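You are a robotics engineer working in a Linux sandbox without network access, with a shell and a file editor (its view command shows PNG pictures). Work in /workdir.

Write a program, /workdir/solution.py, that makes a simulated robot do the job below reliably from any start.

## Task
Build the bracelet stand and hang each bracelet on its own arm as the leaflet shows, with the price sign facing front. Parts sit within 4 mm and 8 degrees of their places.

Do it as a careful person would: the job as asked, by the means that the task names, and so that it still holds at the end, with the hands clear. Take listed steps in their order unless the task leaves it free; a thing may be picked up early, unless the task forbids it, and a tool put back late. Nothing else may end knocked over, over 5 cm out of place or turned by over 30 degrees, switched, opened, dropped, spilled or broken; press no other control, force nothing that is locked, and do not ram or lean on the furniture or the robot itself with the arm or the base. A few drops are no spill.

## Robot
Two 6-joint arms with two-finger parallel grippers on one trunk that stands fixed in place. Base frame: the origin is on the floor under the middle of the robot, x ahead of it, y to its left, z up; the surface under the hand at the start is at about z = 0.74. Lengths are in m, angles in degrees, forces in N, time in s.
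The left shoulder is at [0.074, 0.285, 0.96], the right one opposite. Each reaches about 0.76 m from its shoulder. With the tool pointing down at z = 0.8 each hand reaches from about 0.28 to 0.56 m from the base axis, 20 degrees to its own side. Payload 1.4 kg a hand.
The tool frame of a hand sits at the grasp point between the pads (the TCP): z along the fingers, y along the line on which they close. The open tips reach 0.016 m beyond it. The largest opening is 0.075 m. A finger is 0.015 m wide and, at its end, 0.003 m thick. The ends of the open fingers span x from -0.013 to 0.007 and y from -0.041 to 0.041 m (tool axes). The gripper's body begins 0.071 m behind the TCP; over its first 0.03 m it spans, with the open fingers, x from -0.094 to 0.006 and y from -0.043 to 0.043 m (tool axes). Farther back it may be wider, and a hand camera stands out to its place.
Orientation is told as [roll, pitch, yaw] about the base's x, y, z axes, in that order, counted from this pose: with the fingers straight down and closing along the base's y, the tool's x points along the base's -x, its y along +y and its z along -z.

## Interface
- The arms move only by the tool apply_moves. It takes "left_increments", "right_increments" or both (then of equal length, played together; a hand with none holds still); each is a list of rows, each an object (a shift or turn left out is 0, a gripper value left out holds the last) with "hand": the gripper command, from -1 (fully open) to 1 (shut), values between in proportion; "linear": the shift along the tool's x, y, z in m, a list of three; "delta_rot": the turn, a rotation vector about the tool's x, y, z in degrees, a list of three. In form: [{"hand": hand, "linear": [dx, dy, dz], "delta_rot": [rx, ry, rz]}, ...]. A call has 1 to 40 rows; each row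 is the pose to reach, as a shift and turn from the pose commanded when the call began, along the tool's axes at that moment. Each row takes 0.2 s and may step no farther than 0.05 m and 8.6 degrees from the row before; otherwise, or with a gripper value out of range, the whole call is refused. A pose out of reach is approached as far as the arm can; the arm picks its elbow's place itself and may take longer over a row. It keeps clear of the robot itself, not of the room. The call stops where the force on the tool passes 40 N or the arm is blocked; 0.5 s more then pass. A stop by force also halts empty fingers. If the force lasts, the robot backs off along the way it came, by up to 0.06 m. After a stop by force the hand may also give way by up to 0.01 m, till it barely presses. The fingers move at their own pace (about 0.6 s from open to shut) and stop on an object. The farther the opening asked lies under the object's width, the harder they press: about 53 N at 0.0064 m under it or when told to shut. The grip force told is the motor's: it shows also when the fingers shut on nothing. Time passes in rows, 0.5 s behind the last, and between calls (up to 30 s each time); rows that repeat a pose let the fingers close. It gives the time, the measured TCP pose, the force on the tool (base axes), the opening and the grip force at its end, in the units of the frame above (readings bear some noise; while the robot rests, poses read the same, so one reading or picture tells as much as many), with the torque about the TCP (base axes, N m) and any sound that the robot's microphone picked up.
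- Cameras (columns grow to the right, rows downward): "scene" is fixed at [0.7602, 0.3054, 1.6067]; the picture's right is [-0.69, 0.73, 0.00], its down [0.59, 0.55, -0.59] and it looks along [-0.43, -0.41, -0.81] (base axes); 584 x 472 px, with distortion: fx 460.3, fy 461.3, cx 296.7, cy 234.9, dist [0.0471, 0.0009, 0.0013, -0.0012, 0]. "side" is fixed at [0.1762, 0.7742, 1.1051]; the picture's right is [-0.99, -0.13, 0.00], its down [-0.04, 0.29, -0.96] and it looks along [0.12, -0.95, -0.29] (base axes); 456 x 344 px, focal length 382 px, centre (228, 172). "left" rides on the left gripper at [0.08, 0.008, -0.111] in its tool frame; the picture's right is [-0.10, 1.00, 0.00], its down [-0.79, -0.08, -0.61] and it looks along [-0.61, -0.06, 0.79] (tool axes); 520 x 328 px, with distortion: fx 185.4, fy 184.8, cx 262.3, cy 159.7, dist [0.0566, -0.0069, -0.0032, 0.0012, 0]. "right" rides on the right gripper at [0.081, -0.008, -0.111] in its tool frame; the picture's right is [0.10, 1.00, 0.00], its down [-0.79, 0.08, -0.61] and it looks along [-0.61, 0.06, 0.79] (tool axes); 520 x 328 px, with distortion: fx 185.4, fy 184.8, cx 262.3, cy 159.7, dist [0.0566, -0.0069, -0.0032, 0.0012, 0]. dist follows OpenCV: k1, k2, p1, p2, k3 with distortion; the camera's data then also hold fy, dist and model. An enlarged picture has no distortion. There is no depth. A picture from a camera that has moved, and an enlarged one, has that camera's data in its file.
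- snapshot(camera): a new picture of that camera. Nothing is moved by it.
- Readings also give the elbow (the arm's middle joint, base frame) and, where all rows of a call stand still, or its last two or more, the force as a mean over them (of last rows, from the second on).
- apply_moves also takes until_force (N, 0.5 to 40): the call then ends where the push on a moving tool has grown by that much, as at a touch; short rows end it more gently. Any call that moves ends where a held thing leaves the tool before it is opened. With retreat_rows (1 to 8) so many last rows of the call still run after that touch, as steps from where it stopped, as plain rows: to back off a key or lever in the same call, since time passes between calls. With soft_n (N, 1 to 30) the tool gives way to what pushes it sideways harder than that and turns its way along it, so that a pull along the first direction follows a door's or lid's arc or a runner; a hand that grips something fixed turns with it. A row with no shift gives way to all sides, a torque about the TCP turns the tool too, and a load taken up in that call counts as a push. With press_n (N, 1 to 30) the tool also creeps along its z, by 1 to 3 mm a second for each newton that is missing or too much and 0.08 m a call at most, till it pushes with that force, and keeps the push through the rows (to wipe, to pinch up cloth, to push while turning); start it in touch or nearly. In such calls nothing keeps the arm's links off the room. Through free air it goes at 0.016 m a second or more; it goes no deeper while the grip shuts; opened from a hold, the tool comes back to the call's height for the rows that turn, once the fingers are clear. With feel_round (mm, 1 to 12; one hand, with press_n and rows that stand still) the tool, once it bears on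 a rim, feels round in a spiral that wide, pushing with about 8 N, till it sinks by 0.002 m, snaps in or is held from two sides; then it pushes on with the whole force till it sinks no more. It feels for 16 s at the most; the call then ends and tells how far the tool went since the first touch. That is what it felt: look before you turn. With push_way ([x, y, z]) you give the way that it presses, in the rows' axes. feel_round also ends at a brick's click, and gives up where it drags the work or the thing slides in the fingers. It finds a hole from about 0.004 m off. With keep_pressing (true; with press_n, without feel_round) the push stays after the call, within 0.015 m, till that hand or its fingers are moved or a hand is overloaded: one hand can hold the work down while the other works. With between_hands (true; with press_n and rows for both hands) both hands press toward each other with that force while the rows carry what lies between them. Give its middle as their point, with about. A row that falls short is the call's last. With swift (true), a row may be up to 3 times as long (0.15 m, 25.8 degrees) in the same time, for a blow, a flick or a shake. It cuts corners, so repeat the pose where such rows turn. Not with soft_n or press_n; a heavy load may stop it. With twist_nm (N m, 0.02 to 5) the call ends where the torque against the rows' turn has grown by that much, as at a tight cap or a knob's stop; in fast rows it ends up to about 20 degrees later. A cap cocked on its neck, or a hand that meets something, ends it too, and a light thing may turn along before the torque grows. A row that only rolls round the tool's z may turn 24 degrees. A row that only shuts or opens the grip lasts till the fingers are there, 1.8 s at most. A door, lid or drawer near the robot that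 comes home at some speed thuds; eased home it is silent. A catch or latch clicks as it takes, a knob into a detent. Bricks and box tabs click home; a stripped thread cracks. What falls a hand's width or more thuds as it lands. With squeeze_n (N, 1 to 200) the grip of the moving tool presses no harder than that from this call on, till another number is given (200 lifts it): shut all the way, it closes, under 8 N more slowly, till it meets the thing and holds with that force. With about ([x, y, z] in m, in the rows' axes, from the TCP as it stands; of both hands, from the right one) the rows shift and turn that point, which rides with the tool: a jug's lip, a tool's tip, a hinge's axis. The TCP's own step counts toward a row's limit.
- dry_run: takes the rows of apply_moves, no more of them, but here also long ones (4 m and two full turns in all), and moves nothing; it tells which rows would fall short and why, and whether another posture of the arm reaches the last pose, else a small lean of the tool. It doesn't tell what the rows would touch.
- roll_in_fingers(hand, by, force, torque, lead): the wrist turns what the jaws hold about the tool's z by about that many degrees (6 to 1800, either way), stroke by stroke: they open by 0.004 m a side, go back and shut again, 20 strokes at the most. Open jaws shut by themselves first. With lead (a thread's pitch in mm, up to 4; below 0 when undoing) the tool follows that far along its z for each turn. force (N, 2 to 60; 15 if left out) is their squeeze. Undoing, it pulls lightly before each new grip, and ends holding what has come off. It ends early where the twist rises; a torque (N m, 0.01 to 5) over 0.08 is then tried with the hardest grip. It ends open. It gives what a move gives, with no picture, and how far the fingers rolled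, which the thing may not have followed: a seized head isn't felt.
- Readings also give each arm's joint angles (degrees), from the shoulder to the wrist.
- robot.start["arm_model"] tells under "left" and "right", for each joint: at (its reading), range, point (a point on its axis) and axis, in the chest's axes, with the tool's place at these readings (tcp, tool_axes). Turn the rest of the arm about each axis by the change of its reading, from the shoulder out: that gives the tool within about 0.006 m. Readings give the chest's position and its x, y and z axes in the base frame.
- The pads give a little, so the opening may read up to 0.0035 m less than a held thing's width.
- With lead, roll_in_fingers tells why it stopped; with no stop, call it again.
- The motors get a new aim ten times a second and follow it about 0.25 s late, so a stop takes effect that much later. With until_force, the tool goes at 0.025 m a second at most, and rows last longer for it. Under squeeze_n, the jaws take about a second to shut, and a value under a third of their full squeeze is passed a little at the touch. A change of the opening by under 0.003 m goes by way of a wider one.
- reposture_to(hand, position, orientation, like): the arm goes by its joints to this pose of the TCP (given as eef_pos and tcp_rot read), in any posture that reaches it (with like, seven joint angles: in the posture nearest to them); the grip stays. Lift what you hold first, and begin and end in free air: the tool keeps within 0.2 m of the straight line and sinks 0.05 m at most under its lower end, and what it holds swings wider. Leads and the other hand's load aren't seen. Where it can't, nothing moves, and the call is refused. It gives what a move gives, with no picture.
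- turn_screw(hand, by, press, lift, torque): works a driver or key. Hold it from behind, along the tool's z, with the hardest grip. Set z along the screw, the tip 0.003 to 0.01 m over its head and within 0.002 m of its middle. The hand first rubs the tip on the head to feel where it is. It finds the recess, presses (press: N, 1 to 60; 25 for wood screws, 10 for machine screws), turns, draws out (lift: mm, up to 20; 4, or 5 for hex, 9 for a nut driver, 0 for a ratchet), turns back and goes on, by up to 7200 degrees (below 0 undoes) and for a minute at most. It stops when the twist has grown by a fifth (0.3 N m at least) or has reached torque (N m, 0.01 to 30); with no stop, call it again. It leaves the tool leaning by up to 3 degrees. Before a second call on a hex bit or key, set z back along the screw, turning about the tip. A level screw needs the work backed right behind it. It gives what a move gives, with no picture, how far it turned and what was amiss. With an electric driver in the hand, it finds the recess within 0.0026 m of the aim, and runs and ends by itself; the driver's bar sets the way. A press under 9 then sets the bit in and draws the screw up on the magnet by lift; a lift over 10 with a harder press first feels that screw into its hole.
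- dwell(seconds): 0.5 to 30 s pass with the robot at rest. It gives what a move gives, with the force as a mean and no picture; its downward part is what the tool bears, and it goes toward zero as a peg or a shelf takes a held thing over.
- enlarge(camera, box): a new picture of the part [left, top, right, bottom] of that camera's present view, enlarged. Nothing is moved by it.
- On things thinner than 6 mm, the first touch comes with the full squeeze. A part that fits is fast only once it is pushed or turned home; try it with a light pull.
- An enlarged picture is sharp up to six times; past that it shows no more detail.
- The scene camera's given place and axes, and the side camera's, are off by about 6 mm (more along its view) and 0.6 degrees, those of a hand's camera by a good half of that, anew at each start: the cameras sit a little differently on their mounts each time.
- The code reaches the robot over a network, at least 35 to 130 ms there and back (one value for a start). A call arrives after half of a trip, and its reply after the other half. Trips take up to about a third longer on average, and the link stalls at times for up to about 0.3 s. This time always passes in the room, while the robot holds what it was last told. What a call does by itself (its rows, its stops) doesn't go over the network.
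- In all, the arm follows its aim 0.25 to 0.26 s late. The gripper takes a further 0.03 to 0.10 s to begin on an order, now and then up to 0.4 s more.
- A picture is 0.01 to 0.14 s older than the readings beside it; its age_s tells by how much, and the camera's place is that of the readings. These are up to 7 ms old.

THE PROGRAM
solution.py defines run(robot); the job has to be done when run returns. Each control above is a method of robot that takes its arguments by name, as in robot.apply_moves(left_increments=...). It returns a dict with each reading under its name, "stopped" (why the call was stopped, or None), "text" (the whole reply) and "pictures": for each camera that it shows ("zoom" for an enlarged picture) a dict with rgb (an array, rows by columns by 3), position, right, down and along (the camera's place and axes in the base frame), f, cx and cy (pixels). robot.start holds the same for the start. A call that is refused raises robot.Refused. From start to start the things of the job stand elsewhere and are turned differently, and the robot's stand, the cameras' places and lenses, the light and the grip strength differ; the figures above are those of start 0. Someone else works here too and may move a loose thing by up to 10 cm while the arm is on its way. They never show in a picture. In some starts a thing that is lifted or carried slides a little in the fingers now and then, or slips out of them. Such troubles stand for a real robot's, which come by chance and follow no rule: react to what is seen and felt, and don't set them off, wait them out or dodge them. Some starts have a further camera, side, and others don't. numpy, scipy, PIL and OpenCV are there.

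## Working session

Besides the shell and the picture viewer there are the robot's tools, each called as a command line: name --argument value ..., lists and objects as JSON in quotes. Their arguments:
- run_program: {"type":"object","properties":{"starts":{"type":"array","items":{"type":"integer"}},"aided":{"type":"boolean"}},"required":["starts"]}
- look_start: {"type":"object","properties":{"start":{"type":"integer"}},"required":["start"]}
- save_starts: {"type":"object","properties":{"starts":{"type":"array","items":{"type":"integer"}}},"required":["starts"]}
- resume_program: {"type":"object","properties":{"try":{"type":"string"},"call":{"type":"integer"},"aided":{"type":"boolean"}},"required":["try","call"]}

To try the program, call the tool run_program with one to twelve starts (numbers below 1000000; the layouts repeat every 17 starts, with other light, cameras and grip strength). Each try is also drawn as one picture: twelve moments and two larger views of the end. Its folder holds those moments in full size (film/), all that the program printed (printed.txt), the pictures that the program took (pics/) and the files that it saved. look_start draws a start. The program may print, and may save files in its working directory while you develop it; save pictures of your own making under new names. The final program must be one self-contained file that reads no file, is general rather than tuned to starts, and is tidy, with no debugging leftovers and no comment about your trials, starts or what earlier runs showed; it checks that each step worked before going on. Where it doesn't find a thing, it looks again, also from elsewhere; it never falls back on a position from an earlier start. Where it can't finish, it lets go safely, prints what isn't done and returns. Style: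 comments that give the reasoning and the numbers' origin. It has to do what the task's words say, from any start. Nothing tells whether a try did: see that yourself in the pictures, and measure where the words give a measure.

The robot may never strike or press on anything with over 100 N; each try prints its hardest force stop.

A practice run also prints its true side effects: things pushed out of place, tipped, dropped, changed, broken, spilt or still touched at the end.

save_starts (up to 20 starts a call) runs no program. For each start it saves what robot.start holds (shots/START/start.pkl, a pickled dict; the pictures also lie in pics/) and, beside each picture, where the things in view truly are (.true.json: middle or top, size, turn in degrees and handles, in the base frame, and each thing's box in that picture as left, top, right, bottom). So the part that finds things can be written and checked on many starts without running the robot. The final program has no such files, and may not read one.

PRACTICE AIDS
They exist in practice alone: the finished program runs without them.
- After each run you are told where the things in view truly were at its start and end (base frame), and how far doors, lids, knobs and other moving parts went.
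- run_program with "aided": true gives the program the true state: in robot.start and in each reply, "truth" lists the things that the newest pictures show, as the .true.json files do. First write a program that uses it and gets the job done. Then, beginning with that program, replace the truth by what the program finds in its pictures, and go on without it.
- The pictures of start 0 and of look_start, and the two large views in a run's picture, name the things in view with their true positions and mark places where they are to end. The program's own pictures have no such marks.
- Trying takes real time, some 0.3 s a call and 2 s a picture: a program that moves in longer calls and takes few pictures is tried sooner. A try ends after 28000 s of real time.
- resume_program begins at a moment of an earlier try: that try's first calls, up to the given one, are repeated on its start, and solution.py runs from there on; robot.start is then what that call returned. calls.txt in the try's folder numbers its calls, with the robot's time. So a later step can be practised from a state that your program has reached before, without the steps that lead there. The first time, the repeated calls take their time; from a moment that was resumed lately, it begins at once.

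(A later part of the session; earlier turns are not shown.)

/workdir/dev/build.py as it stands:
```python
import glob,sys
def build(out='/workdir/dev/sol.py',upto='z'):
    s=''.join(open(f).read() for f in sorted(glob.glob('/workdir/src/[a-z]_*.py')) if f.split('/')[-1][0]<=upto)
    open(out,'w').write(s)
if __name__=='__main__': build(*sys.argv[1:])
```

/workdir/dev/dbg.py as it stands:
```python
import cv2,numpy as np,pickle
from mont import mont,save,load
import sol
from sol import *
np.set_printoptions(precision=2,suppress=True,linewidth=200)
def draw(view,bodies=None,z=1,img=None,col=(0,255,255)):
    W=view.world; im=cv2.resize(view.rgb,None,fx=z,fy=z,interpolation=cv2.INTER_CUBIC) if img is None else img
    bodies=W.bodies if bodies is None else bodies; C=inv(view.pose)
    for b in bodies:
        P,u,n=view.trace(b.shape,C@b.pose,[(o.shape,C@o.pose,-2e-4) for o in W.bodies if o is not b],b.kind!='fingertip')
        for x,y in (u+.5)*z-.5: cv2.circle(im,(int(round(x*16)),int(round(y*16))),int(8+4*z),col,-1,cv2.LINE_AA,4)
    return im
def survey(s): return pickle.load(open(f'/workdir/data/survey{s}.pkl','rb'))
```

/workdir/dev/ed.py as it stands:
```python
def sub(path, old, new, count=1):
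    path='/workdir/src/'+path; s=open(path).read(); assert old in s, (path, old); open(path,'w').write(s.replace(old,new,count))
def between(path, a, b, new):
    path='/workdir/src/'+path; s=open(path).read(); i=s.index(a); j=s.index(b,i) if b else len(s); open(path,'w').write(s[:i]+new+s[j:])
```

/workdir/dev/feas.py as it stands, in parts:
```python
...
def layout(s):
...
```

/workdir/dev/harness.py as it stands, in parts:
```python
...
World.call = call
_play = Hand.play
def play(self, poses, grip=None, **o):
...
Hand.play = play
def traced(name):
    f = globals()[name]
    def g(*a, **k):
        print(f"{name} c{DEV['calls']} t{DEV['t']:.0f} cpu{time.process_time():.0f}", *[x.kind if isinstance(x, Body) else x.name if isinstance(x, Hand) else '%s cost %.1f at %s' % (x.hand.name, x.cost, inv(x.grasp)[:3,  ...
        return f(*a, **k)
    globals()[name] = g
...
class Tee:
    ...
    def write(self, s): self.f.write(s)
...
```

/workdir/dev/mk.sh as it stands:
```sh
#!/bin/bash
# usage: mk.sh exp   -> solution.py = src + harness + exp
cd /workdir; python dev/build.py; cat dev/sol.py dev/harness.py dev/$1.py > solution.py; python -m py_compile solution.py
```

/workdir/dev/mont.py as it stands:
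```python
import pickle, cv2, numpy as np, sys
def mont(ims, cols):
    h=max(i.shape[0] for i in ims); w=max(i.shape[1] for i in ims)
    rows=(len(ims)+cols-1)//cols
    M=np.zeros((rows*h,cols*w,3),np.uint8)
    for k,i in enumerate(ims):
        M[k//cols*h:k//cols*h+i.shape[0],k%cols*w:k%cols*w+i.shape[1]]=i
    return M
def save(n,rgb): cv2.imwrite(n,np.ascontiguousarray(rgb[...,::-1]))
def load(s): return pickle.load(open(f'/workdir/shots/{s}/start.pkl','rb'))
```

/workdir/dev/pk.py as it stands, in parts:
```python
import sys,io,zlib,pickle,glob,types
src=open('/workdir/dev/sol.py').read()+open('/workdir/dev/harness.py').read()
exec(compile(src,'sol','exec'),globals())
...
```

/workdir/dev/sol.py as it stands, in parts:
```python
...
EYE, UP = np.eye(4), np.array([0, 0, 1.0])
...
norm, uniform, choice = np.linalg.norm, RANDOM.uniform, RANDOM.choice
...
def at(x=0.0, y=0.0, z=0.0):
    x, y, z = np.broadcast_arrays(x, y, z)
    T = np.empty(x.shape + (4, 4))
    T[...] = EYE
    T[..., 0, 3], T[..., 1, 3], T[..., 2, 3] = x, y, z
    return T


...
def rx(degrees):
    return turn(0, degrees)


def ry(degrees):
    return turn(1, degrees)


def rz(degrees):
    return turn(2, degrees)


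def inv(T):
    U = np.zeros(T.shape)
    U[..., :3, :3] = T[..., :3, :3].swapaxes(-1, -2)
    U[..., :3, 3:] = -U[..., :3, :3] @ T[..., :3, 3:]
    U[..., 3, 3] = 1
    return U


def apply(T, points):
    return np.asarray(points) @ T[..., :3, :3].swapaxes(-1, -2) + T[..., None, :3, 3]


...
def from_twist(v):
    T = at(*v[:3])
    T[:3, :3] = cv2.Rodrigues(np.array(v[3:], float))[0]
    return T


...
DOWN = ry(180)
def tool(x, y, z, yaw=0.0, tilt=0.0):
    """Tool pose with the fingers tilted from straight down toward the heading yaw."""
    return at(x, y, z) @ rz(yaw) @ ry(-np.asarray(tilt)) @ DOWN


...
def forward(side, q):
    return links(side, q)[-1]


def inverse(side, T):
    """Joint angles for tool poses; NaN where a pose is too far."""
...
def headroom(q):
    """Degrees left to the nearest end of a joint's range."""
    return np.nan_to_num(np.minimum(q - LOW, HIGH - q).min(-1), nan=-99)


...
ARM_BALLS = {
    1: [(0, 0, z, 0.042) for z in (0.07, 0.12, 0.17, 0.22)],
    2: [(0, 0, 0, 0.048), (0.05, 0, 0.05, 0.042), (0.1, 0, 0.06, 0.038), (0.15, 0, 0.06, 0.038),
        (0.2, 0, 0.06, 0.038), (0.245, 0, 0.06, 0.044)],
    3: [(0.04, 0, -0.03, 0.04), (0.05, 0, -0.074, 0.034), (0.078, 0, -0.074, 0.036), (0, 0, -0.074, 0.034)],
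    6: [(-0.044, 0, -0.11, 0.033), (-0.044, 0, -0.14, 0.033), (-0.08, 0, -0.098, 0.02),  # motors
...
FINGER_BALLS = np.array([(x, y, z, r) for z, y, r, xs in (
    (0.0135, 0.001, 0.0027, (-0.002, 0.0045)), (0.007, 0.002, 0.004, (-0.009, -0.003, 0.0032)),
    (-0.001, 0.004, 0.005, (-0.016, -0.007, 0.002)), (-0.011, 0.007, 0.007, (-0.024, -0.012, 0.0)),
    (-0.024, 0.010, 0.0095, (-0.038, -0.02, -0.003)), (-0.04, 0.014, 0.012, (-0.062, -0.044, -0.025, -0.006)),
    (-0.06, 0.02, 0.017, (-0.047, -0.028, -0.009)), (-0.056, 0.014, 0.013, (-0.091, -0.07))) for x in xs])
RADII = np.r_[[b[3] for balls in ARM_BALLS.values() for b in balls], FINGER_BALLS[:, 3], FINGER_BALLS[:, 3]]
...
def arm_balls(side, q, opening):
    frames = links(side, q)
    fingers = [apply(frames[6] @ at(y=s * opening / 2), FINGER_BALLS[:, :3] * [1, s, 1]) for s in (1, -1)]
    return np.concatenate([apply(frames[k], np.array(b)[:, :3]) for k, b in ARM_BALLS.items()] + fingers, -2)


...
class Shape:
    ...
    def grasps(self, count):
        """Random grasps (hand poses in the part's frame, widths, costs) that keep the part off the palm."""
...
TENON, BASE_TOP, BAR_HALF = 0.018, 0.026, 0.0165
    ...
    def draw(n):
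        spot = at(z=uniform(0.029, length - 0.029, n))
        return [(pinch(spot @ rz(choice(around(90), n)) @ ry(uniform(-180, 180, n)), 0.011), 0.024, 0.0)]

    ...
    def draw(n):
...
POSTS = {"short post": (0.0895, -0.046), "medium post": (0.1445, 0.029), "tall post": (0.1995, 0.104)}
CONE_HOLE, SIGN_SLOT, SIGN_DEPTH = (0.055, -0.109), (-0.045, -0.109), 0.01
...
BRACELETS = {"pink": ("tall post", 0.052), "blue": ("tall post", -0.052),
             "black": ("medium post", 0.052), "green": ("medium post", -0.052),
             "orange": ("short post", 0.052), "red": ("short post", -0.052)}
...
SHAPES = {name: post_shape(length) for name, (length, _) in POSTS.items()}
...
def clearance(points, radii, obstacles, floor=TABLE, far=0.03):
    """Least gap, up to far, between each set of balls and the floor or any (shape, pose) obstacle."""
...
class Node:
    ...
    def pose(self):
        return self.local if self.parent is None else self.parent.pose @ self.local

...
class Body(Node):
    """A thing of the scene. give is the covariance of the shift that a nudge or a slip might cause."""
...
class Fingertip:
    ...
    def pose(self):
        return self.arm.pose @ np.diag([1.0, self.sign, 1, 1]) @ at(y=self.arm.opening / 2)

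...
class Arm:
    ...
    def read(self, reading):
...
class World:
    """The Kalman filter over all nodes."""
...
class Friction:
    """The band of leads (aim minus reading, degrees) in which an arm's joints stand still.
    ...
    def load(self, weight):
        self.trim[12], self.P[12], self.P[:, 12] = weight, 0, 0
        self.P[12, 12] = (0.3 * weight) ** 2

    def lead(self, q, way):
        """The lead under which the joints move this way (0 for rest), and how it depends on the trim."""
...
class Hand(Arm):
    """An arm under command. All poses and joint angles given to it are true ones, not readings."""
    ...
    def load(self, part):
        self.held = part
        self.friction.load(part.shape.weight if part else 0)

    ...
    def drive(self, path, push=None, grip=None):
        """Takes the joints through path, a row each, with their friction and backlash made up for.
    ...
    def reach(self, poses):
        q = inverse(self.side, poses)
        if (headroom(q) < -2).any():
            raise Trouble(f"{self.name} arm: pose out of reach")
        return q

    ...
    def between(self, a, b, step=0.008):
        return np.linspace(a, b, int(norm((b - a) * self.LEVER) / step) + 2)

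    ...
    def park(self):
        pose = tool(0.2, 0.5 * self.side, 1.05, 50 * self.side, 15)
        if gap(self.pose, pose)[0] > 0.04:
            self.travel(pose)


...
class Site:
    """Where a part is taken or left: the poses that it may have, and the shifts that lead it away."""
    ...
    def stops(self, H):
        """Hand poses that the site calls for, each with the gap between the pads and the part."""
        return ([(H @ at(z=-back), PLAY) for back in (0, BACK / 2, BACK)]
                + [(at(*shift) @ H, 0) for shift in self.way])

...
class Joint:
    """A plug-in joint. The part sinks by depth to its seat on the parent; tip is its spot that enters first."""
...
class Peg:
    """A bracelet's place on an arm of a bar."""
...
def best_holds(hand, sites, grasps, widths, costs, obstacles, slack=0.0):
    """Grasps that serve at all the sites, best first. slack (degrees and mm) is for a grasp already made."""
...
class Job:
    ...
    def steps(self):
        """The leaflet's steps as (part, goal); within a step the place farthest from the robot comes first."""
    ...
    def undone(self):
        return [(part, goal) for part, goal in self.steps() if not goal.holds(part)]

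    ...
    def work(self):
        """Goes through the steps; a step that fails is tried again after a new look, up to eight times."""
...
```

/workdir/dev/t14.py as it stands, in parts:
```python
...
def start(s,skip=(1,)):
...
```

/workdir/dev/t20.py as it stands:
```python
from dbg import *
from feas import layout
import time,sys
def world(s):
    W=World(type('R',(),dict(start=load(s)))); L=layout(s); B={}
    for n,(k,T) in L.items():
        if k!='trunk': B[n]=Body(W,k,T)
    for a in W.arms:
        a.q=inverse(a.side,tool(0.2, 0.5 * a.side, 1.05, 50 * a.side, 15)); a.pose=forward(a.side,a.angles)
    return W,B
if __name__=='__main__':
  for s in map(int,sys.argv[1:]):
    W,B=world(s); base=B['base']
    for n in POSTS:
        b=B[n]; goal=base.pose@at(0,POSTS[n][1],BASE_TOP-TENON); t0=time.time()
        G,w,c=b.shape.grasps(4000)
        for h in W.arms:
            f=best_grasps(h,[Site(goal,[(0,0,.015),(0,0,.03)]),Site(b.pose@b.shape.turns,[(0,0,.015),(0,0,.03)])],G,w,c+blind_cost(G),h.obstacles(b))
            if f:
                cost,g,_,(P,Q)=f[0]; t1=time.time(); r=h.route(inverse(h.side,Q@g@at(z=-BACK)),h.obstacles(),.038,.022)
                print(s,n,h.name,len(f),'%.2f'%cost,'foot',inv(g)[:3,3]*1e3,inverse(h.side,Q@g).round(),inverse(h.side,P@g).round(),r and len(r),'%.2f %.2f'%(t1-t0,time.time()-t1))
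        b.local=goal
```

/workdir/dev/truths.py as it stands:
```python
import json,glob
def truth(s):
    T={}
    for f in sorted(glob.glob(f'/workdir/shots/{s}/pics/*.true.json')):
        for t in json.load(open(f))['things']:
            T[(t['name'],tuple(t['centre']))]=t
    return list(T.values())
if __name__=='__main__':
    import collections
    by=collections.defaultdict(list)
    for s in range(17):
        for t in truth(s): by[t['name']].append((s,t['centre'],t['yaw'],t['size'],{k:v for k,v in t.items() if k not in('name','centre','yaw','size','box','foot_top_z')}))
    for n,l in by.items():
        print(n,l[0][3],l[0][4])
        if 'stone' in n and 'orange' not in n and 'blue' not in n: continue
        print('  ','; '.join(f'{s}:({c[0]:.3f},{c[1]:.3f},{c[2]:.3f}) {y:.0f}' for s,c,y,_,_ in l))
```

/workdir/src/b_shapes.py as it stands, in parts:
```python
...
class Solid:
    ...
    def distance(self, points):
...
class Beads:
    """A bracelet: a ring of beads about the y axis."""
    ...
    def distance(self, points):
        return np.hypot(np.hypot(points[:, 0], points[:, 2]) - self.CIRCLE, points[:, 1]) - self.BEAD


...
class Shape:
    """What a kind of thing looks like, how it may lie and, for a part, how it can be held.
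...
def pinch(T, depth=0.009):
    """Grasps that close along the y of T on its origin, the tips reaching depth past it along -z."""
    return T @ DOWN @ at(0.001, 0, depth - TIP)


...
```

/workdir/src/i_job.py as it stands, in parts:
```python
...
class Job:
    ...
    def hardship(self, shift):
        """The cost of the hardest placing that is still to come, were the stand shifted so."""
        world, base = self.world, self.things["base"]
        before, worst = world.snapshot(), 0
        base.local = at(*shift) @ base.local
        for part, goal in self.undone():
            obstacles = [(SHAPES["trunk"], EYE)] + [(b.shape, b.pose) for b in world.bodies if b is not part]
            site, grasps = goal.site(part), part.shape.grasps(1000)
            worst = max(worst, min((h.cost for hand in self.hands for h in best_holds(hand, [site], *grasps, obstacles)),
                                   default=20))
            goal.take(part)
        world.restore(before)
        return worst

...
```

run_program --starts '[0,3,4,9]'

```text
start 0: the program ran to its end; ended at 0 s after 0 calls; force stops 0; side effects: none; picture: runs/025_start0/film.png
truly, at the start (base frame, m): stand base middle [0.278, -0.158, 0.753], turned -104.0 degrees; short post middle [0.593, -0.492, 0.785], turned 150.0 degrees; linen bracelet bar middle [0.361, 0.088, 0.756], turned -60.0 degrees; medium post middle [0.394, -0.343, 0.818], turned -91.0 degrees; linen bracelet bar middle [0.381, 0.259, 0.756], turned -1.0 degrees; tall post middle [0.39, -0.483, 0.846], turned -91.0 degrees; linen bracelet bar middle [0.498, -0.082, 0.756], turned 93.0 degrees; red stone bracelet middle [0.231, -0.444, 0.786], turned -91.0 degrees; orange stone bracelet middle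 [0.228, 0.093, 0.786], turned -77.0 degrees; green stone bracelet middle [0.215, 0.146, 0.786], turned -77.0 degrees; black stone bracelet middle [0.232, -0.334, 0.786], turned -91.0 degrees; blue stone bracelet middle [0.232, -0.389, 0.786], turned -91.0 degrees; pink stone bracelet middle [0.241, 0.037, 0.786], turned -77.0 degrees; bracelet price sign middle [0.325, -0.372, 0.779], turned -91.0 degrees; ring cone middle [0.336, -0.548, 0.776], turned 177.0 degrees; bracelet holder middle [0.228, 0.091, 0.754], turned -77.0 degrees
truly, at the end (base frame, m): stand base middle [0.278, -0.158, 0.753], turned -104.0 degrees; short post middle [0.593, -0.492, 0.785], turned 150.0 degrees; linen bracelet bar middle [0.361, 0.088, 0.756], turned -60.0 degrees; medium post middle [0.394, -0.343, 0.818], turned -91.0 degrees; linen bracelet bar middle [0.381, 0.259, 0.756], turned -1.0 degrees; tall post middle [0.39, -0.483, 0.846], turned -91.0 degrees; linen bracelet bar middle [0.498, -0.082, 0.756], turned 93.0 degrees; red stone bracelet middle [0.231, -0.444, 0.786], turned -91.0 degrees; orange stone bracelet middle [0.228, 0.093, 0.786], turned -77.0 degrees; green stone bracelet middle [0.215, 0.146, 0.786], turned -77.0 degrees; black stone bracelet middle [0.232, -0.334, 0.786], turned -91.0 degrees; blue stone bracelet middle [0.232, -0.389, 0.786], turned -91.0 degrees; pink stone bracelet middle [0.241, 0.037, 0.786], turned -77.0 degrees; bracelet price sign middle [0.325, -0.372, 0.779], turned -91.0 degrees; ring cone middle [0.336, -0.548, 0.776], turned 177.0 degrees; bracelet holder middle [0.228, 0.091, 0.754], turned -77.0 degrees
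^
  File "solution.py", line 2302, in run
    job.prepare()
    ~~~~~~~~~~~^^
  File "solution.py", line 2111, in prepare
    hand.drive(hand.between(hand.angles, hand.reach(tool(x - 0.02, y, 1.02, 0, 6)), 0.02)[1:], grip=FULL_OPEN)
    ~~~~~~~~~~^^^^^^^^^^^^^^^^^^^^^^^^^^^^^^^^^^^^^^^^^^^^^^^^^^^^^^^^^^^^^^^^^^^^^^^^^^^^^^^^^^^^^^^^^^^^^^^^
  File "solution.py", line 1308, in drive
    self.play(forward(self.side, np.vstack([aims[0], aims, aims[-1], easing])), grip, near or headroom(aims).min() < 0)
    ~~~~~~~~~^^^^^^^^^^^^^^^^^^^^^^^^^^^^^^^^^^^^^^^^^^^^^^^^^^^^^^^^^^^^^^^^^^^^^^^^^^^^^^^^^^^^^^^^^^^^^^^^^^^^^^^^^^
TypeError: play() takes from 2 to 3 positional arguments but 4 were given

 | calls 0 cpu 0

start 3: the program ran to its end; ended at 0 s after 0 calls; force stops 0; side effects: none; picture: runs/025_start3/film.png
truly, at the start (base frame, m): stand base middle [0.349, -0.124, 0.753], turned -96.0 degrees; short post middle [0.666, -0.324, 0.785], turned -137.0 degrees; linen bracelet bar middle [0.399, 0.131, 0.756], turned -90.0 degrees; medium post middle [0.469, -0.301, 0.818], turned -97.0 degrees; linen bracelet bar middle [0.451, 0.212, 0.756], turned 92.0 degrees; tall post middle [0.451, -0.44, 0.846], turned -97.0 degrees; linen bracelet bar middle [0.517, 0.218, 0.756], turned -88.0 degrees; red stone bracelet middle [0.258, -0.402, 0.786], turned -87.0 degrees; orange stone bracelet middle [0.268, 0.095, 0.786], turned -80.0 degrees; green stone bracelet middle [0.259, 0.149, 0.786], turned -80.0 degrees; black stone bracelet middle [0.253, -0.292, 0.786], turned -87.0 degrees; blue stone bracelet middle [0.255, -0.347, 0.786], turned -87.0 degrees; pink stone bracelet middle [0.278, 0.038, 0.786], turned -80.0 degrees; bracelet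 price sign middle [0.398, -0.322, 0.779], turned -97.0 degrees; ring cone middle [0.595, -0.289, 0.776], turned -142.0 degrees; bracelet holder middle [0.268, 0.094, 0.754], turned -80.0 degrees
truly, at the end (base frame, m): stand base middle [0.349, -0.124, 0.753], turned -96.0 degrees; short post middle [0.666, -0.324, 0.785], turned -137.0 degrees; linen bracelet bar middle [0.399, 0.131, 0.756], turned -90.0 degrees; medium post middle [0.469, -0.301, 0.818], turned -97.0 degrees; linen bracelet bar middle [0.451, 0.212, 0.756], turned 92.0 degrees; tall post middle [0.451, -0.44, 0.846], turned -97.0 degrees; linen bracelet bar middle [0.517, 0.218, 0.756], turned -88.0 degrees; red stone bracelet middle [0.258, -0.402, 0.786], turned -87.0 degrees; orange stone bracelet middle [0.268, 0.095, 0.786], turned -80.0 degrees; green stone bracelet middle [0.259, 0.149, 0.786], turned -80.0 degrees; black stone bracelet middle [0.253, -0.292, 0.786], turned -87.0 degrees; blue stone bracelet middle [0.255, -0.347, 0.786], turned -87.0 degrees; pink stone bracelet middle [0.278, 0.038, 0.786], turned -80.0 degrees; bracelet price sign middle [0.398, -0.322, 0.779], turned -97.0 degrees; ring cone middle [0.595, -0.289, 0.776], turned -142.0 degrees; bracelet holder middle [0.268, 0.094, 0.754], turned -80.0 degrees
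^
  File "solution.py", line 2302, in run
    job.prepare()
    ~~~~~~~~~~~^^
  File "solution.py", line 2111, in prepare
    hand.drive(hand.between(hand.angles, hand.reach(tool(x - 0.02, y, 1.02, 0, 6)), 0.02)[1:], grip=FULL_OPEN)
    ~~~~~~~~~~^^^^^^^^^^^^^^^^^^^^^^^^^^^^^^^^^^^^^^^^^^^^^^^^^^^^^^^^^^^^^^^^^^^^^^^^^^^^^^^^^^^^^^^^^^^^^^^^
  File "solution.py", line 1308, in drive
    self.play(forward(self.side, np.vstack([aims[0], aims, aims[-1], easing])), grip, near or headroom(aims).min() < 0)
    ~~~~~~~~~^^^^^^^^^^^^^^^^^^^^^^^^^^^^^^^^^^^^^^^^^^^^^^^^^^^^^^^^^^^^^^^^^^^^^^^^^^^^^^^^^^^^^^^^^^^^^^^^^^^^^^^^^^
TypeError: play() takes from 2 to 3 positional arguments but 4 were given

 | calls 0 cpu 0

start 4: the program ran to its end; ended at 0 s after 0 calls; force stops 0; side effects: none; picture: runs/025_start4/film.png
truly, at the start (base frame, m): stand base middle [0.373, -0.04, 0.753], turned -98.0 degrees; short post middle [0.592, -0.12, 0.785], turned 94.0 degrees; linen bracelet bar middle [0.423, 0.193, 0.756], turned -88.0 degrees; medium post middle [0.553, -0.271, 0.818], turned -103.0 degrees; linen bracelet bar middle [0.492, 0.222, 0.756], turned -82.0 degrees; tall post middle [0.521, -0.407, 0.846], turned -103.0 degrees; linen bracelet bar middle [0.591, 0.087, 0.756], turned -88.0 degrees; red stone bracelet middle [0.336, -0.367, 0.786], turned -68.0 degrees; orange stone bracelet middle [0.319, 0.223, 0.786], turned -70.0 degrees; green stone bracelet middle [0.3, 0.275, 0.786], turned -70.0 degrees; black stone bracelet middle [0.294, -0.265, 0.786], turned -68.0 degrees; blue stone bracelet middle [0.315, -0.316, 0.786], turned -68.0 degrees; pink stone bracelet middle [0.338, 0.169, 0.786], turned -70.0 degrees; bracelet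 price sign middle [0.48, -0.284, 0.779], turned -103.0 degrees; ring cone middle [0.64, -0.279, 0.776], turned 77.0 degrees; bracelet holder middle [0.319, 0.222, 0.754], turned -70.0 degrees
truly, at the end (base frame, m): stand base middle [0.373, -0.04, 0.753], turned -98.0 degrees; short post middle [0.592, -0.12, 0.785], turned 94.0 degrees; linen bracelet bar middle [0.423, 0.193, 0.756], turned -88.0 degrees; medium post middle [0.553, -0.271, 0.818], turned -103.0 degrees; linen bracelet bar middle [0.492, 0.222, 0.756], turned -82.0 degrees; tall post middle [0.521, -0.407, 0.846], turned -103.0 degrees; linen bracelet bar middle [0.591, 0.087, 0.756], turned -88.0 degrees; red stone bracelet middle [0.336, -0.367, 0.786], turned -68.0 degrees; orange stone bracelet middle [0.319, 0.223, 0.786], turned -70.0 degrees; green stone bracelet middle [0.3, 0.275, 0.786], turned -70.0 degrees; black stone bracelet middle [0.294, -0.265, 0.786], turned -68.0 degrees; blue stone bracelet middle [0.315, -0.316, 0.786], turned -68.0 degrees; pink stone bracelet middle [0.338, 0.169, 0.786], turned -70.0 degrees; bracelet price sign middle [0.48, -0.284, 0.779], turned -103.0 degrees; ring cone middle [0.64, -0.279, 0.776], turned 77.0 degrees; bracelet holder middle [0.319, 0.222, 0.754], turned -70.0 degrees
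^
  File "solution.py", line 2302, in run
    job.prepare()
    ~~~~~~~~~~~^^
  File "solution.py", line 2111, in prepare
    hand.drive(hand.between(hand.angles, hand.reach(tool(x - 0.02, y, 1.02, 0, 6)), 0.02)[1:], grip=FULL_OPEN)
    ~~~~~~~~~~^^^^^^^^^^^^^^^^^^^^^^^^^^^^^^^^^^^^^^^^^^^^^^^^^^^^^^^^^^^^^^^^^^^^^^^^^^^^^^^^^^^^^^^^^^^^^^^^
  File "solution.py", line 1308, in drive
    self.play(forward(self.side, np.vstack([aims[0], aims, aims[-1], easing])), grip, near or headroom(aims).min() < 0)
    ~~~~~~~~~^^^^^^^^^^^^^^^^^^^^^^^^^^^^^^^^^^^^^^^^^^^^^^^^^^^^^^^^^^^^^^^^^^^^^^^^^^^^^^^^^^^^^^^^^^^^^^^^^^^^^^^^^^
TypeError: play() takes from 2 to 3 positional arguments but 4 were given

 | calls 0 cpu 0

start 9: the program ran to its end; ended at 0 s after 0 calls; force stops 0; side effects: none; picture: runs/025_start9/film.png
truly, at the start (base frame, m): stand base middle [0.388, -0.011, 0.753], turned -79.0 degrees; short post middle [0.426, -0.277, 0.785], turned 124.0 degrees; linen bracelet bar middle [0.426, 0.267, 0.756], turned -93.0 degrees; medium post middle [0.604, -0.212, 0.818], turned -108.0 degrees; linen bracelet bar middle [0.497, 0.271, 0.756], turned -101.0 degrees; tall post middle [0.561, -0.345, 0.846], turned -108.0 degrees; linen bracelet bar middle [0.591, 0.128, 0.756], turned 79.0 degrees; red stone bracelet middle [0.307, -0.32, 0.786], turned -69.0 degrees; orange stone bracelet middle [0.331, 0.227, 0.786], turned -96.0 degrees; green stone bracelet middle [0.337, 0.282, 0.786], turned -96.0 degrees; black stone bracelet middle [0.267, -0.217, 0.786], turned -69.0 degrees; blue stone bracelet middle [0.287, -0.269, 0.786], turned -69.0 degrees; pink stone bracelet middle [0.325, 0.17, 0.786], turned -96.0 degrees; bracelet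 price sign middle [0.53, -0.219, 0.779], turned -108.0 degrees; ring cone middle [0.394, -0.374, 0.776], turned -26.0 degrees; bracelet holder middle [0.331, 0.226, 0.754], turned -96.0 degrees
truly, at the end (base frame, m): stand base middle [0.388, -0.011, 0.753], turned -79.0 degrees; short post middle [0.426, -0.277, 0.785], turned 124.0 degrees; linen bracelet bar middle [0.426, 0.267, 0.756], turned -93.0 degrees; medium post middle [0.604, -0.212, 0.818], turned -108.0 degrees; linen bracelet bar middle [0.497, 0.271, 0.756], turned -101.0 degrees; tall post middle [0.561, -0.345, 0.846], turned -108.0 degrees; linen bracelet bar middle [0.591, 0.128, 0.756], turned 79.0 degrees; red stone bracelet middle [0.307, -0.32, 0.786], turned -69.0 degrees; orange stone bracelet middle [0.331, 0.227, 0.786], turned -96.0 degrees; green stone bracelet middle [0.337, 0.282, 0.786], turned -96.0 degrees; black stone bracelet middle [0.267, -0.217, 0.786], turned -69.0 degrees; blue stone bracelet middle [0.287, -0.269, 0.786], turned -69.0 degrees; pink stone bracelet middle [0.325, 0.17, 0.786], turned -96.0 degrees; bracelet price sign middle [0.53, -0.219, 0.779], turned -108.0 degrees; ring cone middle [0.394, -0.374, 0.776], turned -26.0 degrees; bracelet holder middle [0.331, 0.226, 0.754], turned -96.0 degrees
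^
  File "solution.py", line 2302, in run
    job.prepare()
    ~~~~~~~~~~~^^
  File "solution.py", line 2111, in prepare
    hand.drive(hand.between(hand.angles, hand.reach(tool(x - 0.02, y, 1.02, 0, 6)), 0.02)[1:], grip=FULL_OPEN)
    ~~~~~~~~~~^^^^^^^^^^^^^^^^^^^^^^^^^^^^^^^^^^^^^^^^^^^^^^^^^^^^^^^^^^^^^^^^^^^^^^^^^^^^^^^^^^^^^^^^^^^^^^^^
  File "solution.py", line 1308, in drive
    self.play(forward(self.side, np.vstack([aims[0], aims, aims[-1], easing])), grip, near or headroom(aims).min() < 0)
    ~~~~~~~~~^^^^^^^^^^^^^^^^^^^^^^^^^^^^^^^^^^^^^^^^^^^^^^^^^^^^^^^^^^^^^^^^^^^^^^^^^^^^^^^^^^^^^^^^^^^^^^^^^^^^^^^^^^
TypeError: play() takes from 2 to 3 positional arguments but 4 were given

 | calls 0 cpu 0
```

```bash
cd /workdir; python - <<'EOF'
s=open('dev/harness.py').read()
i=s.index('_play = Hand.play'); j=s.index('def traced')
open('dev/harness.py','w').write(s[:i]+s[j:])
EOF
cat > dev/fake.py <<'EOF'
"""Smoke test without the simulator: ideal sight, arms with a friction band."""
import sys,time,os,io,contextlib
import numpy as np, sol
from sol import *
from mont import load
from feas import layout
class Fake:
    def __init__(self,s):
        self.start=load(s); self.r={k:v for k,v in self.start.items() if k.startswith(('left','right'))}; self.n=0; self.t=0
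    def bind(self,W):
        self.W=W; self.cmd={a.name:a.command.copy() for a in W.arms}; self.q={a.name:a.q.copy() for a in W.arms}
    def dry_run(self,**k): self.dry=getattr(self,'dry',0)+1; return {'text':'every row is in reach'}
    def apply_moves(self,**k):
        (key,rows),=k.items(); n=key.split('_')[0]; a=next(a for a in self.W.arms if a.name==n); self.n+=1; self.t+=.5+.2*len(rows)
        F=Friction(a)
        if a.held: F.trim[12]=a.held.shape.weight
        for r in rows:
            T=self.cmd[n]@from_twist(np.r_[r['linear'],np.radians(r['delta_rot'])]); aim=inverse(a.side,T); q=self.q[n]
            if not np.isnan(aim).any(): self.q[n]=np.clip(q,aim-F.lead(q,np.ones(6))[0],aim-F.lead(q,-np.ones(6))[0])
            if 'hand' in r:
                w=(1-r['hand'])/2*.075; self.r[n+'_grip_width']=w if w>0 else self.width-.0007
        self.cmd[n]=T; P=forward(a.side,self.q[n])
        self.r[n+'_eef_pos']=P[:3,3]; self.r[n+'_tcp_rot']=Rotation.from_matrix((P@inv(DOWN))[:3,:3]).as_euler('xyz',degrees=True)
        return dict(self.r,stopped=None,text='')
def trial(s):
    R=Fake(s); job=Job(R); W=job.world; R.bind(W); W.P*=0; out=[]; t0=time.time()
    sol.look=lambda w,n,b,*a,**k:dict.fromkeys(b,True); sol.shaken=lambda *a:0
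    World.doubt=lambda *a:np.eye(6)*1e-10
    def stock(self,suspect=None):
        for h in self.hands: h.park()
        if self.things: return
        k=0
        for n,(kind,T) in layout(s).items():
            if kind=='trunk': continue
            b=Body(W,kind,T)
            if kind=='bar': k+=1; n=f'bar {k}'
            self.things[n]=b
    Job.take_stock=stock
    def close(hold,part): R.width=hold.width; return _close(hold,part)
    sol.close_on=close
    def rec(self,t,f): out.append(f'[{self.undone()[0][0].kind if self.undone() else ""}: {t}]'); _rec(self,t,f)
    Job.recover=rec
    for n in ('drag','take_over','set_down'): setattr(sol,n,lambda *a,n=n:(out.append(n+(str(a[1].round(3)) if n=='drag' else ':'+a[-1].kind if n=='take_over' else '')),ORIG[n](*a)))
    with open(f'/tmp/fake{s}.txt','w') as f, contextlib.redirect_stdout(f):
        for h in job.hands:
            x,y,_=h.pose[:3,3]; h.drive(h.between(h.angles,h.reach(tool(x-.02,y,1.02,0,6)),.02)[1:])
        job.work()
    print(s,' '.join(out),'| undone',len(job.undone()),'calls',R.n,'dry',getattr(R,'dry',0),'t %.0f cpu %.0f'%(R.t,time.time()-t0),flush=True)
_close,_rec=sol.close_on,Job.recover; ORIG={n:getattr(sol,n) for n in ('drag','take_over','set_down')}
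for s in sys.argv[1:]: trial(int(s))
EOF
python dev/build.py; cd dev; export OMP_NUM_THREADS=1 OPENBLAS_NUM_THREADS=1; (timeout 560 python fake.py 0 3 4 9 > /tmp/a.txt 2>&1 & timeout 560 python fake.py 1 5 7 > /tmp/b.txt 2>&1; wait); tail -20 /tmp/a.txt /tmp/b.txt; grep hardship /tmp/fake*.txt
```

```text
/tmp/fake0.txt:   hardship 20
/tmp/fake0.txt:   hardship [array([-3.80000000e-02, -4.65365784e-18,  0.00000000e+00]), array([0.038, 0.   , 0.   ]), array([2.32682892e-18, 3.80000000e-02, 0.00000000e+00])] [20, np.float64(2.512466444667351), 20]
/tmp/fake1.txt:   hardship 20
/tmp/fake1.txt:   hardship [array([-3.80000000e-02, -4.65365784e-18,  0.00000000e+00]), array([ 2.32682892e-18, -3.80000000e-02,  0.00000000e+00]), array([0.038, 0.   , 0.   ])] [20, 20, 20]
/tmp/fake3.txt:   hardship 1.8072723425010633
/tmp/fake4.txt:   hardship 1.4917698312063121
/tmp/fake5.txt:   hardship 1.4073425454928918
/tmp/fake7.txt:   hardship 1.4027421606987533
/tmp/fake9.txt:   hardship 1.3343502327229342tail: option used in invalid context -- 2
```

```bash
cat /tmp/a.txt /tmp/b.txt | cut -c1-900
```

```text
0 drag[0.038 0.    0.   ] | undone 0 calls 226 dry 26 t 801 cpu 164
3  | undone 0 calls 199 dry 11 t 713 cpu 53
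4  | undone 0 calls 204 dry 14 t 713 cpu 49
9  | undone 0 calls 202 dry 8 t 703 cpu 49
1 [orange: no grasp brings the orange to its place] [orange: no grasp brings the orange to its place] [orange: no grasp brings the orange to its place] [orange: no grasp brings the orange to its place] [orange: no grasp brings the orange to its place] [orange: no grasp brings the orange to its place] [orange: no grasp brings the orange to its place] | undone 4 calls 153 dry 1 t 523 cpu 201
5 take_over:bar | undone 0 calls 204 dry 2 t 722 cpu 45
7 [bar: no grasp brings the bar to its place] [bar: no grasp brings the bar to its place] take_over:bar | undone 0 calls 203 dry 1 t 728 cpu 45
```

```bash
cd /workdir; python - <<'EOF'
import sys; sys.path.insert(0,'/workdir/dev')
from ed import *
between('b_shapes.py','        # Pinching two neighbouring beads','    return Shape([beads]','''        # Two neighbouring beads are pinched. The more nearly that is along the ring's axis, the more of the
        # hole is left to the bar; a ring that lies flat is pinched across, and only just past the beads' middle.
        between = ry(choice(steps, n) + 180 / Beads.COUNT) @ at(z=Beads.CIRCLE)
        lean, roll = uniform(-55, 55, n), uniform(-1, 1, n) * choice([0, 40, 60, 110], n)
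        poses = pinch(between @ rx(roll) @ rz(choice([0, 180], n)) @ ry(lean), np.where(abs(roll) < 60, 0.007, 0.004))
        fingers = [apply(poses @ at(y=s * Beads.BEAD), FINGER_BALLS[:, :3] * [1, s, 1]).reshape(-1, 3) for s in (1, -1)]
        ok = np.min([beads.distance(f).reshape(n, -1) - FINGER_BALLS[:, 3] for f in fingers], (0, 2)) > -0.0025
        return [(poses[ok], 0.011, ((lean / 50) ** 2 + (roll / 50) ** 2)[ok])]

''')
EOF
python dev/build.py; cd dev; export OMP_NUM_THREADS=1 OPENBLAS_NUM_THREADS=1; (python t23.py 1 1:.038 4 > /tmp/a.txt 2>&1 &  python t23.py 11 13 0:.038 > /tmp/b.txt 2>&1; wait); cat /tmp/a.txt /tmp/b.txt
```

```text
1 0.0 bar0:l2.5 cone:l3.5 sign:r4.3 orange:l6.3 9s red:l0.3>r4.6 10s black:l2.8 green:l3.1 | 26s
1 0.038 bar0:l2.3 cone:l2.4 orange:l4.2 10s red:l0.4>r4.6 10s black:l2.8 green:l3.1 | 25s
4 0.0 bar2:l2.4 bar1:l2.8 bar0:l2.6 | 8s
11 0.0 bar2:l4.0 bar1:l3.0 cone:r2.9 orange:r3.7 11s red:r4.0 10s black:r2.8 green:r4.9 11s | 38s
13 0.0 cone:r4.6 orange:l3.8 13s red:r2.7 black:r2.7 green:l4.7 13s | 35s
0 0.038 bar1:l3.9 bar0:r2.3 cone:r2.4 | 13s
```

```bash
cd /workdir/dev; cat > t36.py <<'EOF'
from t20 import *
def study(s,shift,target):
    W,B=world(s); base=B['base']; base.local=base.local@at(y=shift)
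    posts=sorted(POSTS,key=lambda n:-(base.pose@at(y=POSTS[n][1]))[0,3]); steps=[]
    for n in posts: steps.append((n,Joint(base,at(0,POSTS[n][1],BASE_TOP-TENON),TENON,0)))
    bars=dict(zip(posts,sorted([n for n in B if n.startswith('bar')],key=lambda n:-B[n].pose[0,3])))
    for n in posts: steps.append((bars[n],Joint(B[n],at(z=POSTS[n][0]-TENON+BAR_HALF),TENON,0,at(z=-BAR_HALF))))
    steps+=[('cone',Joint(base,at(*CONE_HOLE,BASE_TOP-.012),.012,0)),('sign',Joint(base,at(*SIGN_SLOT,BASE_TOP-.01),.01,0))]
    R=list(BRACELETS); R=R[:2]+sorted(R[2:],key=lambda c:posts.index(BRACELETS[c][0]))
    steps+=[(c,Peg(B[bars[BRACELETS[c][0]]],BRACELETS[c][1])) for c in R]
    for n,goal in steps:
        b=B[n]
        if n in target:
            obs=[('trunk',SHAPES['trunk'],EYE)]+[(k,o.shape,o.pose) for k,o in B.items() if o is not b]
            for sites,lab in (([goal.site(b)],'goal'),([Site(b.pose,[(0,0,.015),(0,0,.032)]),goal.site(b)],'both')):
              G,w,c=b.shape.grasps(4000)
              for h in W.arms:
                H=best_holds(h,sites,G,w,c,[o[1:] for o in obs])
                if H:
                    H=H[0]; own=c[[i for i in range(len(G)) if (G[i]==H.grasp).all()][0]]; txt=''
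                    for site,P in zip(sites,H.poses):
                        st=site.stops(P@H.grasp); q=np.array([inverse(h.side,T) for T,_ in st]); pts=np.array([arm_balls(h.side,qq,H.width+2*p) for qq,(_,p) in zip(q,st)])
                        cl=sorted((round(clearance(pts,RADII,[o[1:]],0).min()*1e3,1),o[0]) for o in obs)[:2]
                        txt+=f" | q{q[0].round().astype(int)} head {headroom(q).min():.0f} z{(P@H.grasp)[:3,2]} {[(float(a),b) for a,b in cl]} table {clearance(pts,RADII,[]).min()*1e3:.0f} site {site.costs[[i for i in range(len(site.poses)) if (site.poses[i]==P).all()][0]]:.1f}"
                    print(s,n,lab,h.name,'%.1f own %.1f'%(H.cost,own),txt)
        b.local=goal.parent.pose@goal.seat
for a in sys.argv[1:]:
    s,sh,t=a.split(':'); study(int(s),float(sh),t.split(','))
EOF
python t36.py 1:.038:orange,red,green 13:0:orange,cone 4:0:bar1
```

```text
1 orange goal left 4.5 own 0.2  | q[-23  50  58  65   6 -16] head 13 z[ 0.05 -0.14 -0.99] [(1.2, 'bar2'), (2.2, 'pink')] table 30 site 0.1
1 orange both left 4.1 own 1.2  | q[  3   8 136   8  -5  -9] head 36 z[ 0.46  0.11 -0.88] [(26.1, 'green'), (30.0, 'bar0')] table 30 site 0.0 | q[-24  58  45  68  -4 -21] head 11 z[ 0.17 -0.01 -0.98] [(3.3, 'bar2'), (3.8, 'pink')] table 30 site 0.1
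1 red goal right 4.5 own 0.4  | q[32 32 97 18 -5 24] head 63 z[ 0.42  0.37 -0.83] [(0.8, 'bar2'), (1.8, 'bar1')] table 30 site 0.0
1 red both right 4.6 own 0.4  | q[ -1  21 122  16 -29 -21] head 46 z[ 0.31  0.48 -0.82] [(28.3, 'holder red'), (30.0, 'bar0')] table 30 site 0.0 | q[32 31 98 16 -6 23] head 65 z[ 0.42  0.38 -0.82] [(0.6, 'bar2'), (1.2, 'bar1')] table 30 site 0.0
1 green goal left 2.8 own 0.0  | q[-46  30  81  51 -17 -40] head 25 z[ 0.42 -0.02 -0.91] [(2.7, 'bar1'), (2.8, 'blue')] table 30 site 0.2
1 green goal right 2.8 own 0.0  | q[45 29 83 52 18 45] head 27 z[ 0.42 -0.02 -0.91] [(2.7, 'bar1'), (2.8, 'blue')] table 30 site 0.2
1 green both left 2.8 own 0.0  | q[ 15   4 140  12   1   2] head 32 z[ 0.4   0.09 -0.91] [(30.0, 'bar0'), (30.0, 'bar1')] table 30 site 0.0 | q[-46  30  80  52 -16 -40] head 24 z[ 0.41 -0.02 -0.91] [(2.7, 'bar1'), (3.3, 'blue')] table 30 site 0.2
1 green both right 8.5 own 1.7  | q[ 67  75  49 -12  12  61] head 22 z[ 0.55  0.74 -0.38] [(5.4, 'trunk'), (22.2, 'pink')] table 30 site 0.0 | q[ 18  61  57  71 -55  61] head 3 z[-0.34  0.75 -0.57] [(1.9, 'bar1'), (16.1, 'red')] table 30 site 0.6
13 cone goal left 1.3 own 1.2  | q[-25  64  64  54  38 -88] head 24 z[-0.28 -0.56 -0.78] [(17.8, 'base'), (23.1, 'bar0')] table 30 site 0.0
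13 cone goal right 1.3 own 1.2  | q[ 19  57  74  53 -33  82] head 25 z[-0.24  0.49 -0.84] [(16.0, 'bar0'), (17.4, 'base')] table 30 site 0.0
13 cone both right 3.5 own 1.7  | q[  7   5 148  37   5 -29] head 24 z[-0.15 -0.11 -0.98] [(4.9, 'blue'), (11.2, 'black')] table 30 site 0.0 | q[ 26  48  77  55 -11  94] head 21 z[-0.07  0.17 -0.98] [(16.9, 'bar0'), (30.0, 'bar1')] table 30 site 0.0
13 orange goal left 3.7 own 0.3  | q[-42  45  68  62   5 -43] head 16 z[-0.   -0.12 -0.99] [(2.4, 'bar0'), (5.0, 'pink')] table 30 site 0.4
13 orange goal right 3.0 own 0.3  | q[38 40 77 63  0 40] head 14 z[-0.  0. -1.] [(3.3, 'bar0'), (3.6, 'pink')] table 30 site 0.1
13 orange both left 3.8 own 1.2  | q[-20  13 129  29  -3 -17] head 43 z[ 0.17 -0.01 -0.99] [(25.7, 'green'), (30.0, 'bar0')] table 30 site 0.0 | q[-44  51  59  63  -7 -41] head 15 z[ 0.17 -0.01 -0.99] [(3.2, 'bar0'), (4.0, 'pink')] table 30 site 0.1
13 orange both right 4.5 own 0.4  | q[  74   59   59   50   19 -102] head 13 z[ 0.37  0.11 -0.92] [(9.0, 'trunk'), (28.1, 'green')] table 30 site 0.0 | q[35 39 79 62 -6 41] head 16 z[-0.06  0.08 -1.  ] [(2.7, 'bar0'), (12.6, 'pink')] table 30 site 0.4
4 bar1 goal left 1.3 own 1.3  | q[-54  33  87  30  -4  50] head 49 z[ 0.36 -0.36 -0.86] [(19.2, 'medium post'), (30.0, 'bar0')] table 30 site 0.0
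4 bar1 goal right 1.3 own 1.3  | q[ 44  29  88  42   0 -40] head 37 z[ 0.26  0.25 -0.93] [(17.4, 'bar2'), (20.7, 'medium post')] table 30 site 0.0
4 bar1 both left 3.1 own 1.7  | q[-8 42 96 34  8 74] head 40 z[ 0.11 -0.16 -0.98] [(17.0, 'bar0'), (30.0, 'bar2')] table 9 site 0.0 | q[-44  41  67  63   5  54] head 15 z[ 0.07 -0.18 -0.98] [(8.8, 'bar2'), (24.6, 'medium post')] table 30 site 0.0
```

```bash
cd /workdir/dev; cat > t37.py <<'EOF'
from t20 import *
S=SHAPES['bar']; F=S.draw(4000); print([(len(f[0]),np.min(f[2]),np.mean(f[2])) for f in F])
G,w,c=S.grasps(4000); print(len(G),(w==.033).sum())
palm=np.array(ARM_BALLS[6]); d=S.distance(apply(F[0][0],palm[:,:3]))-palm[:,3]; print(d.min(1).min(),d.min(1).max())
print(F[0][0][0]); print(F[0][0].shape)
EOF
python t37.py
```

```text
[(1000, np.float64(0.0), np.float64(0.0)), (2616, np.float64(1.1023360682542023), np.float64(1.7094485498834022))]
3331 865
-0.008185674194670537 0.04756067637334496
[[ 0.74 -0.   -0.67  0.01]
 [-0.   -1.    0.   -0.  ]
 [-0.67  0.   -0.74  0.01]
 [ 0.    0.    0.    1.  ]]
(1000, 4, 4)
```

```bash
cd /workdir; sed -i 's/part.shape.grasps(1000)/part.shape.grasps(2500)/' src/i_job.py; bash dev/mk.sh exp3; cd dev; export OMP_NUM_THREADS=1 OPENBLAS_NUM_THREADS=1; timeout 500 python fake.py 1 | cut -c1-600; grep hardship /tmp/fake1.txt
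```

```text
1 take_over:red | undone 0 calls 207 dry 2 t 740 cpu 77
   hardship 4.810275297896779
```

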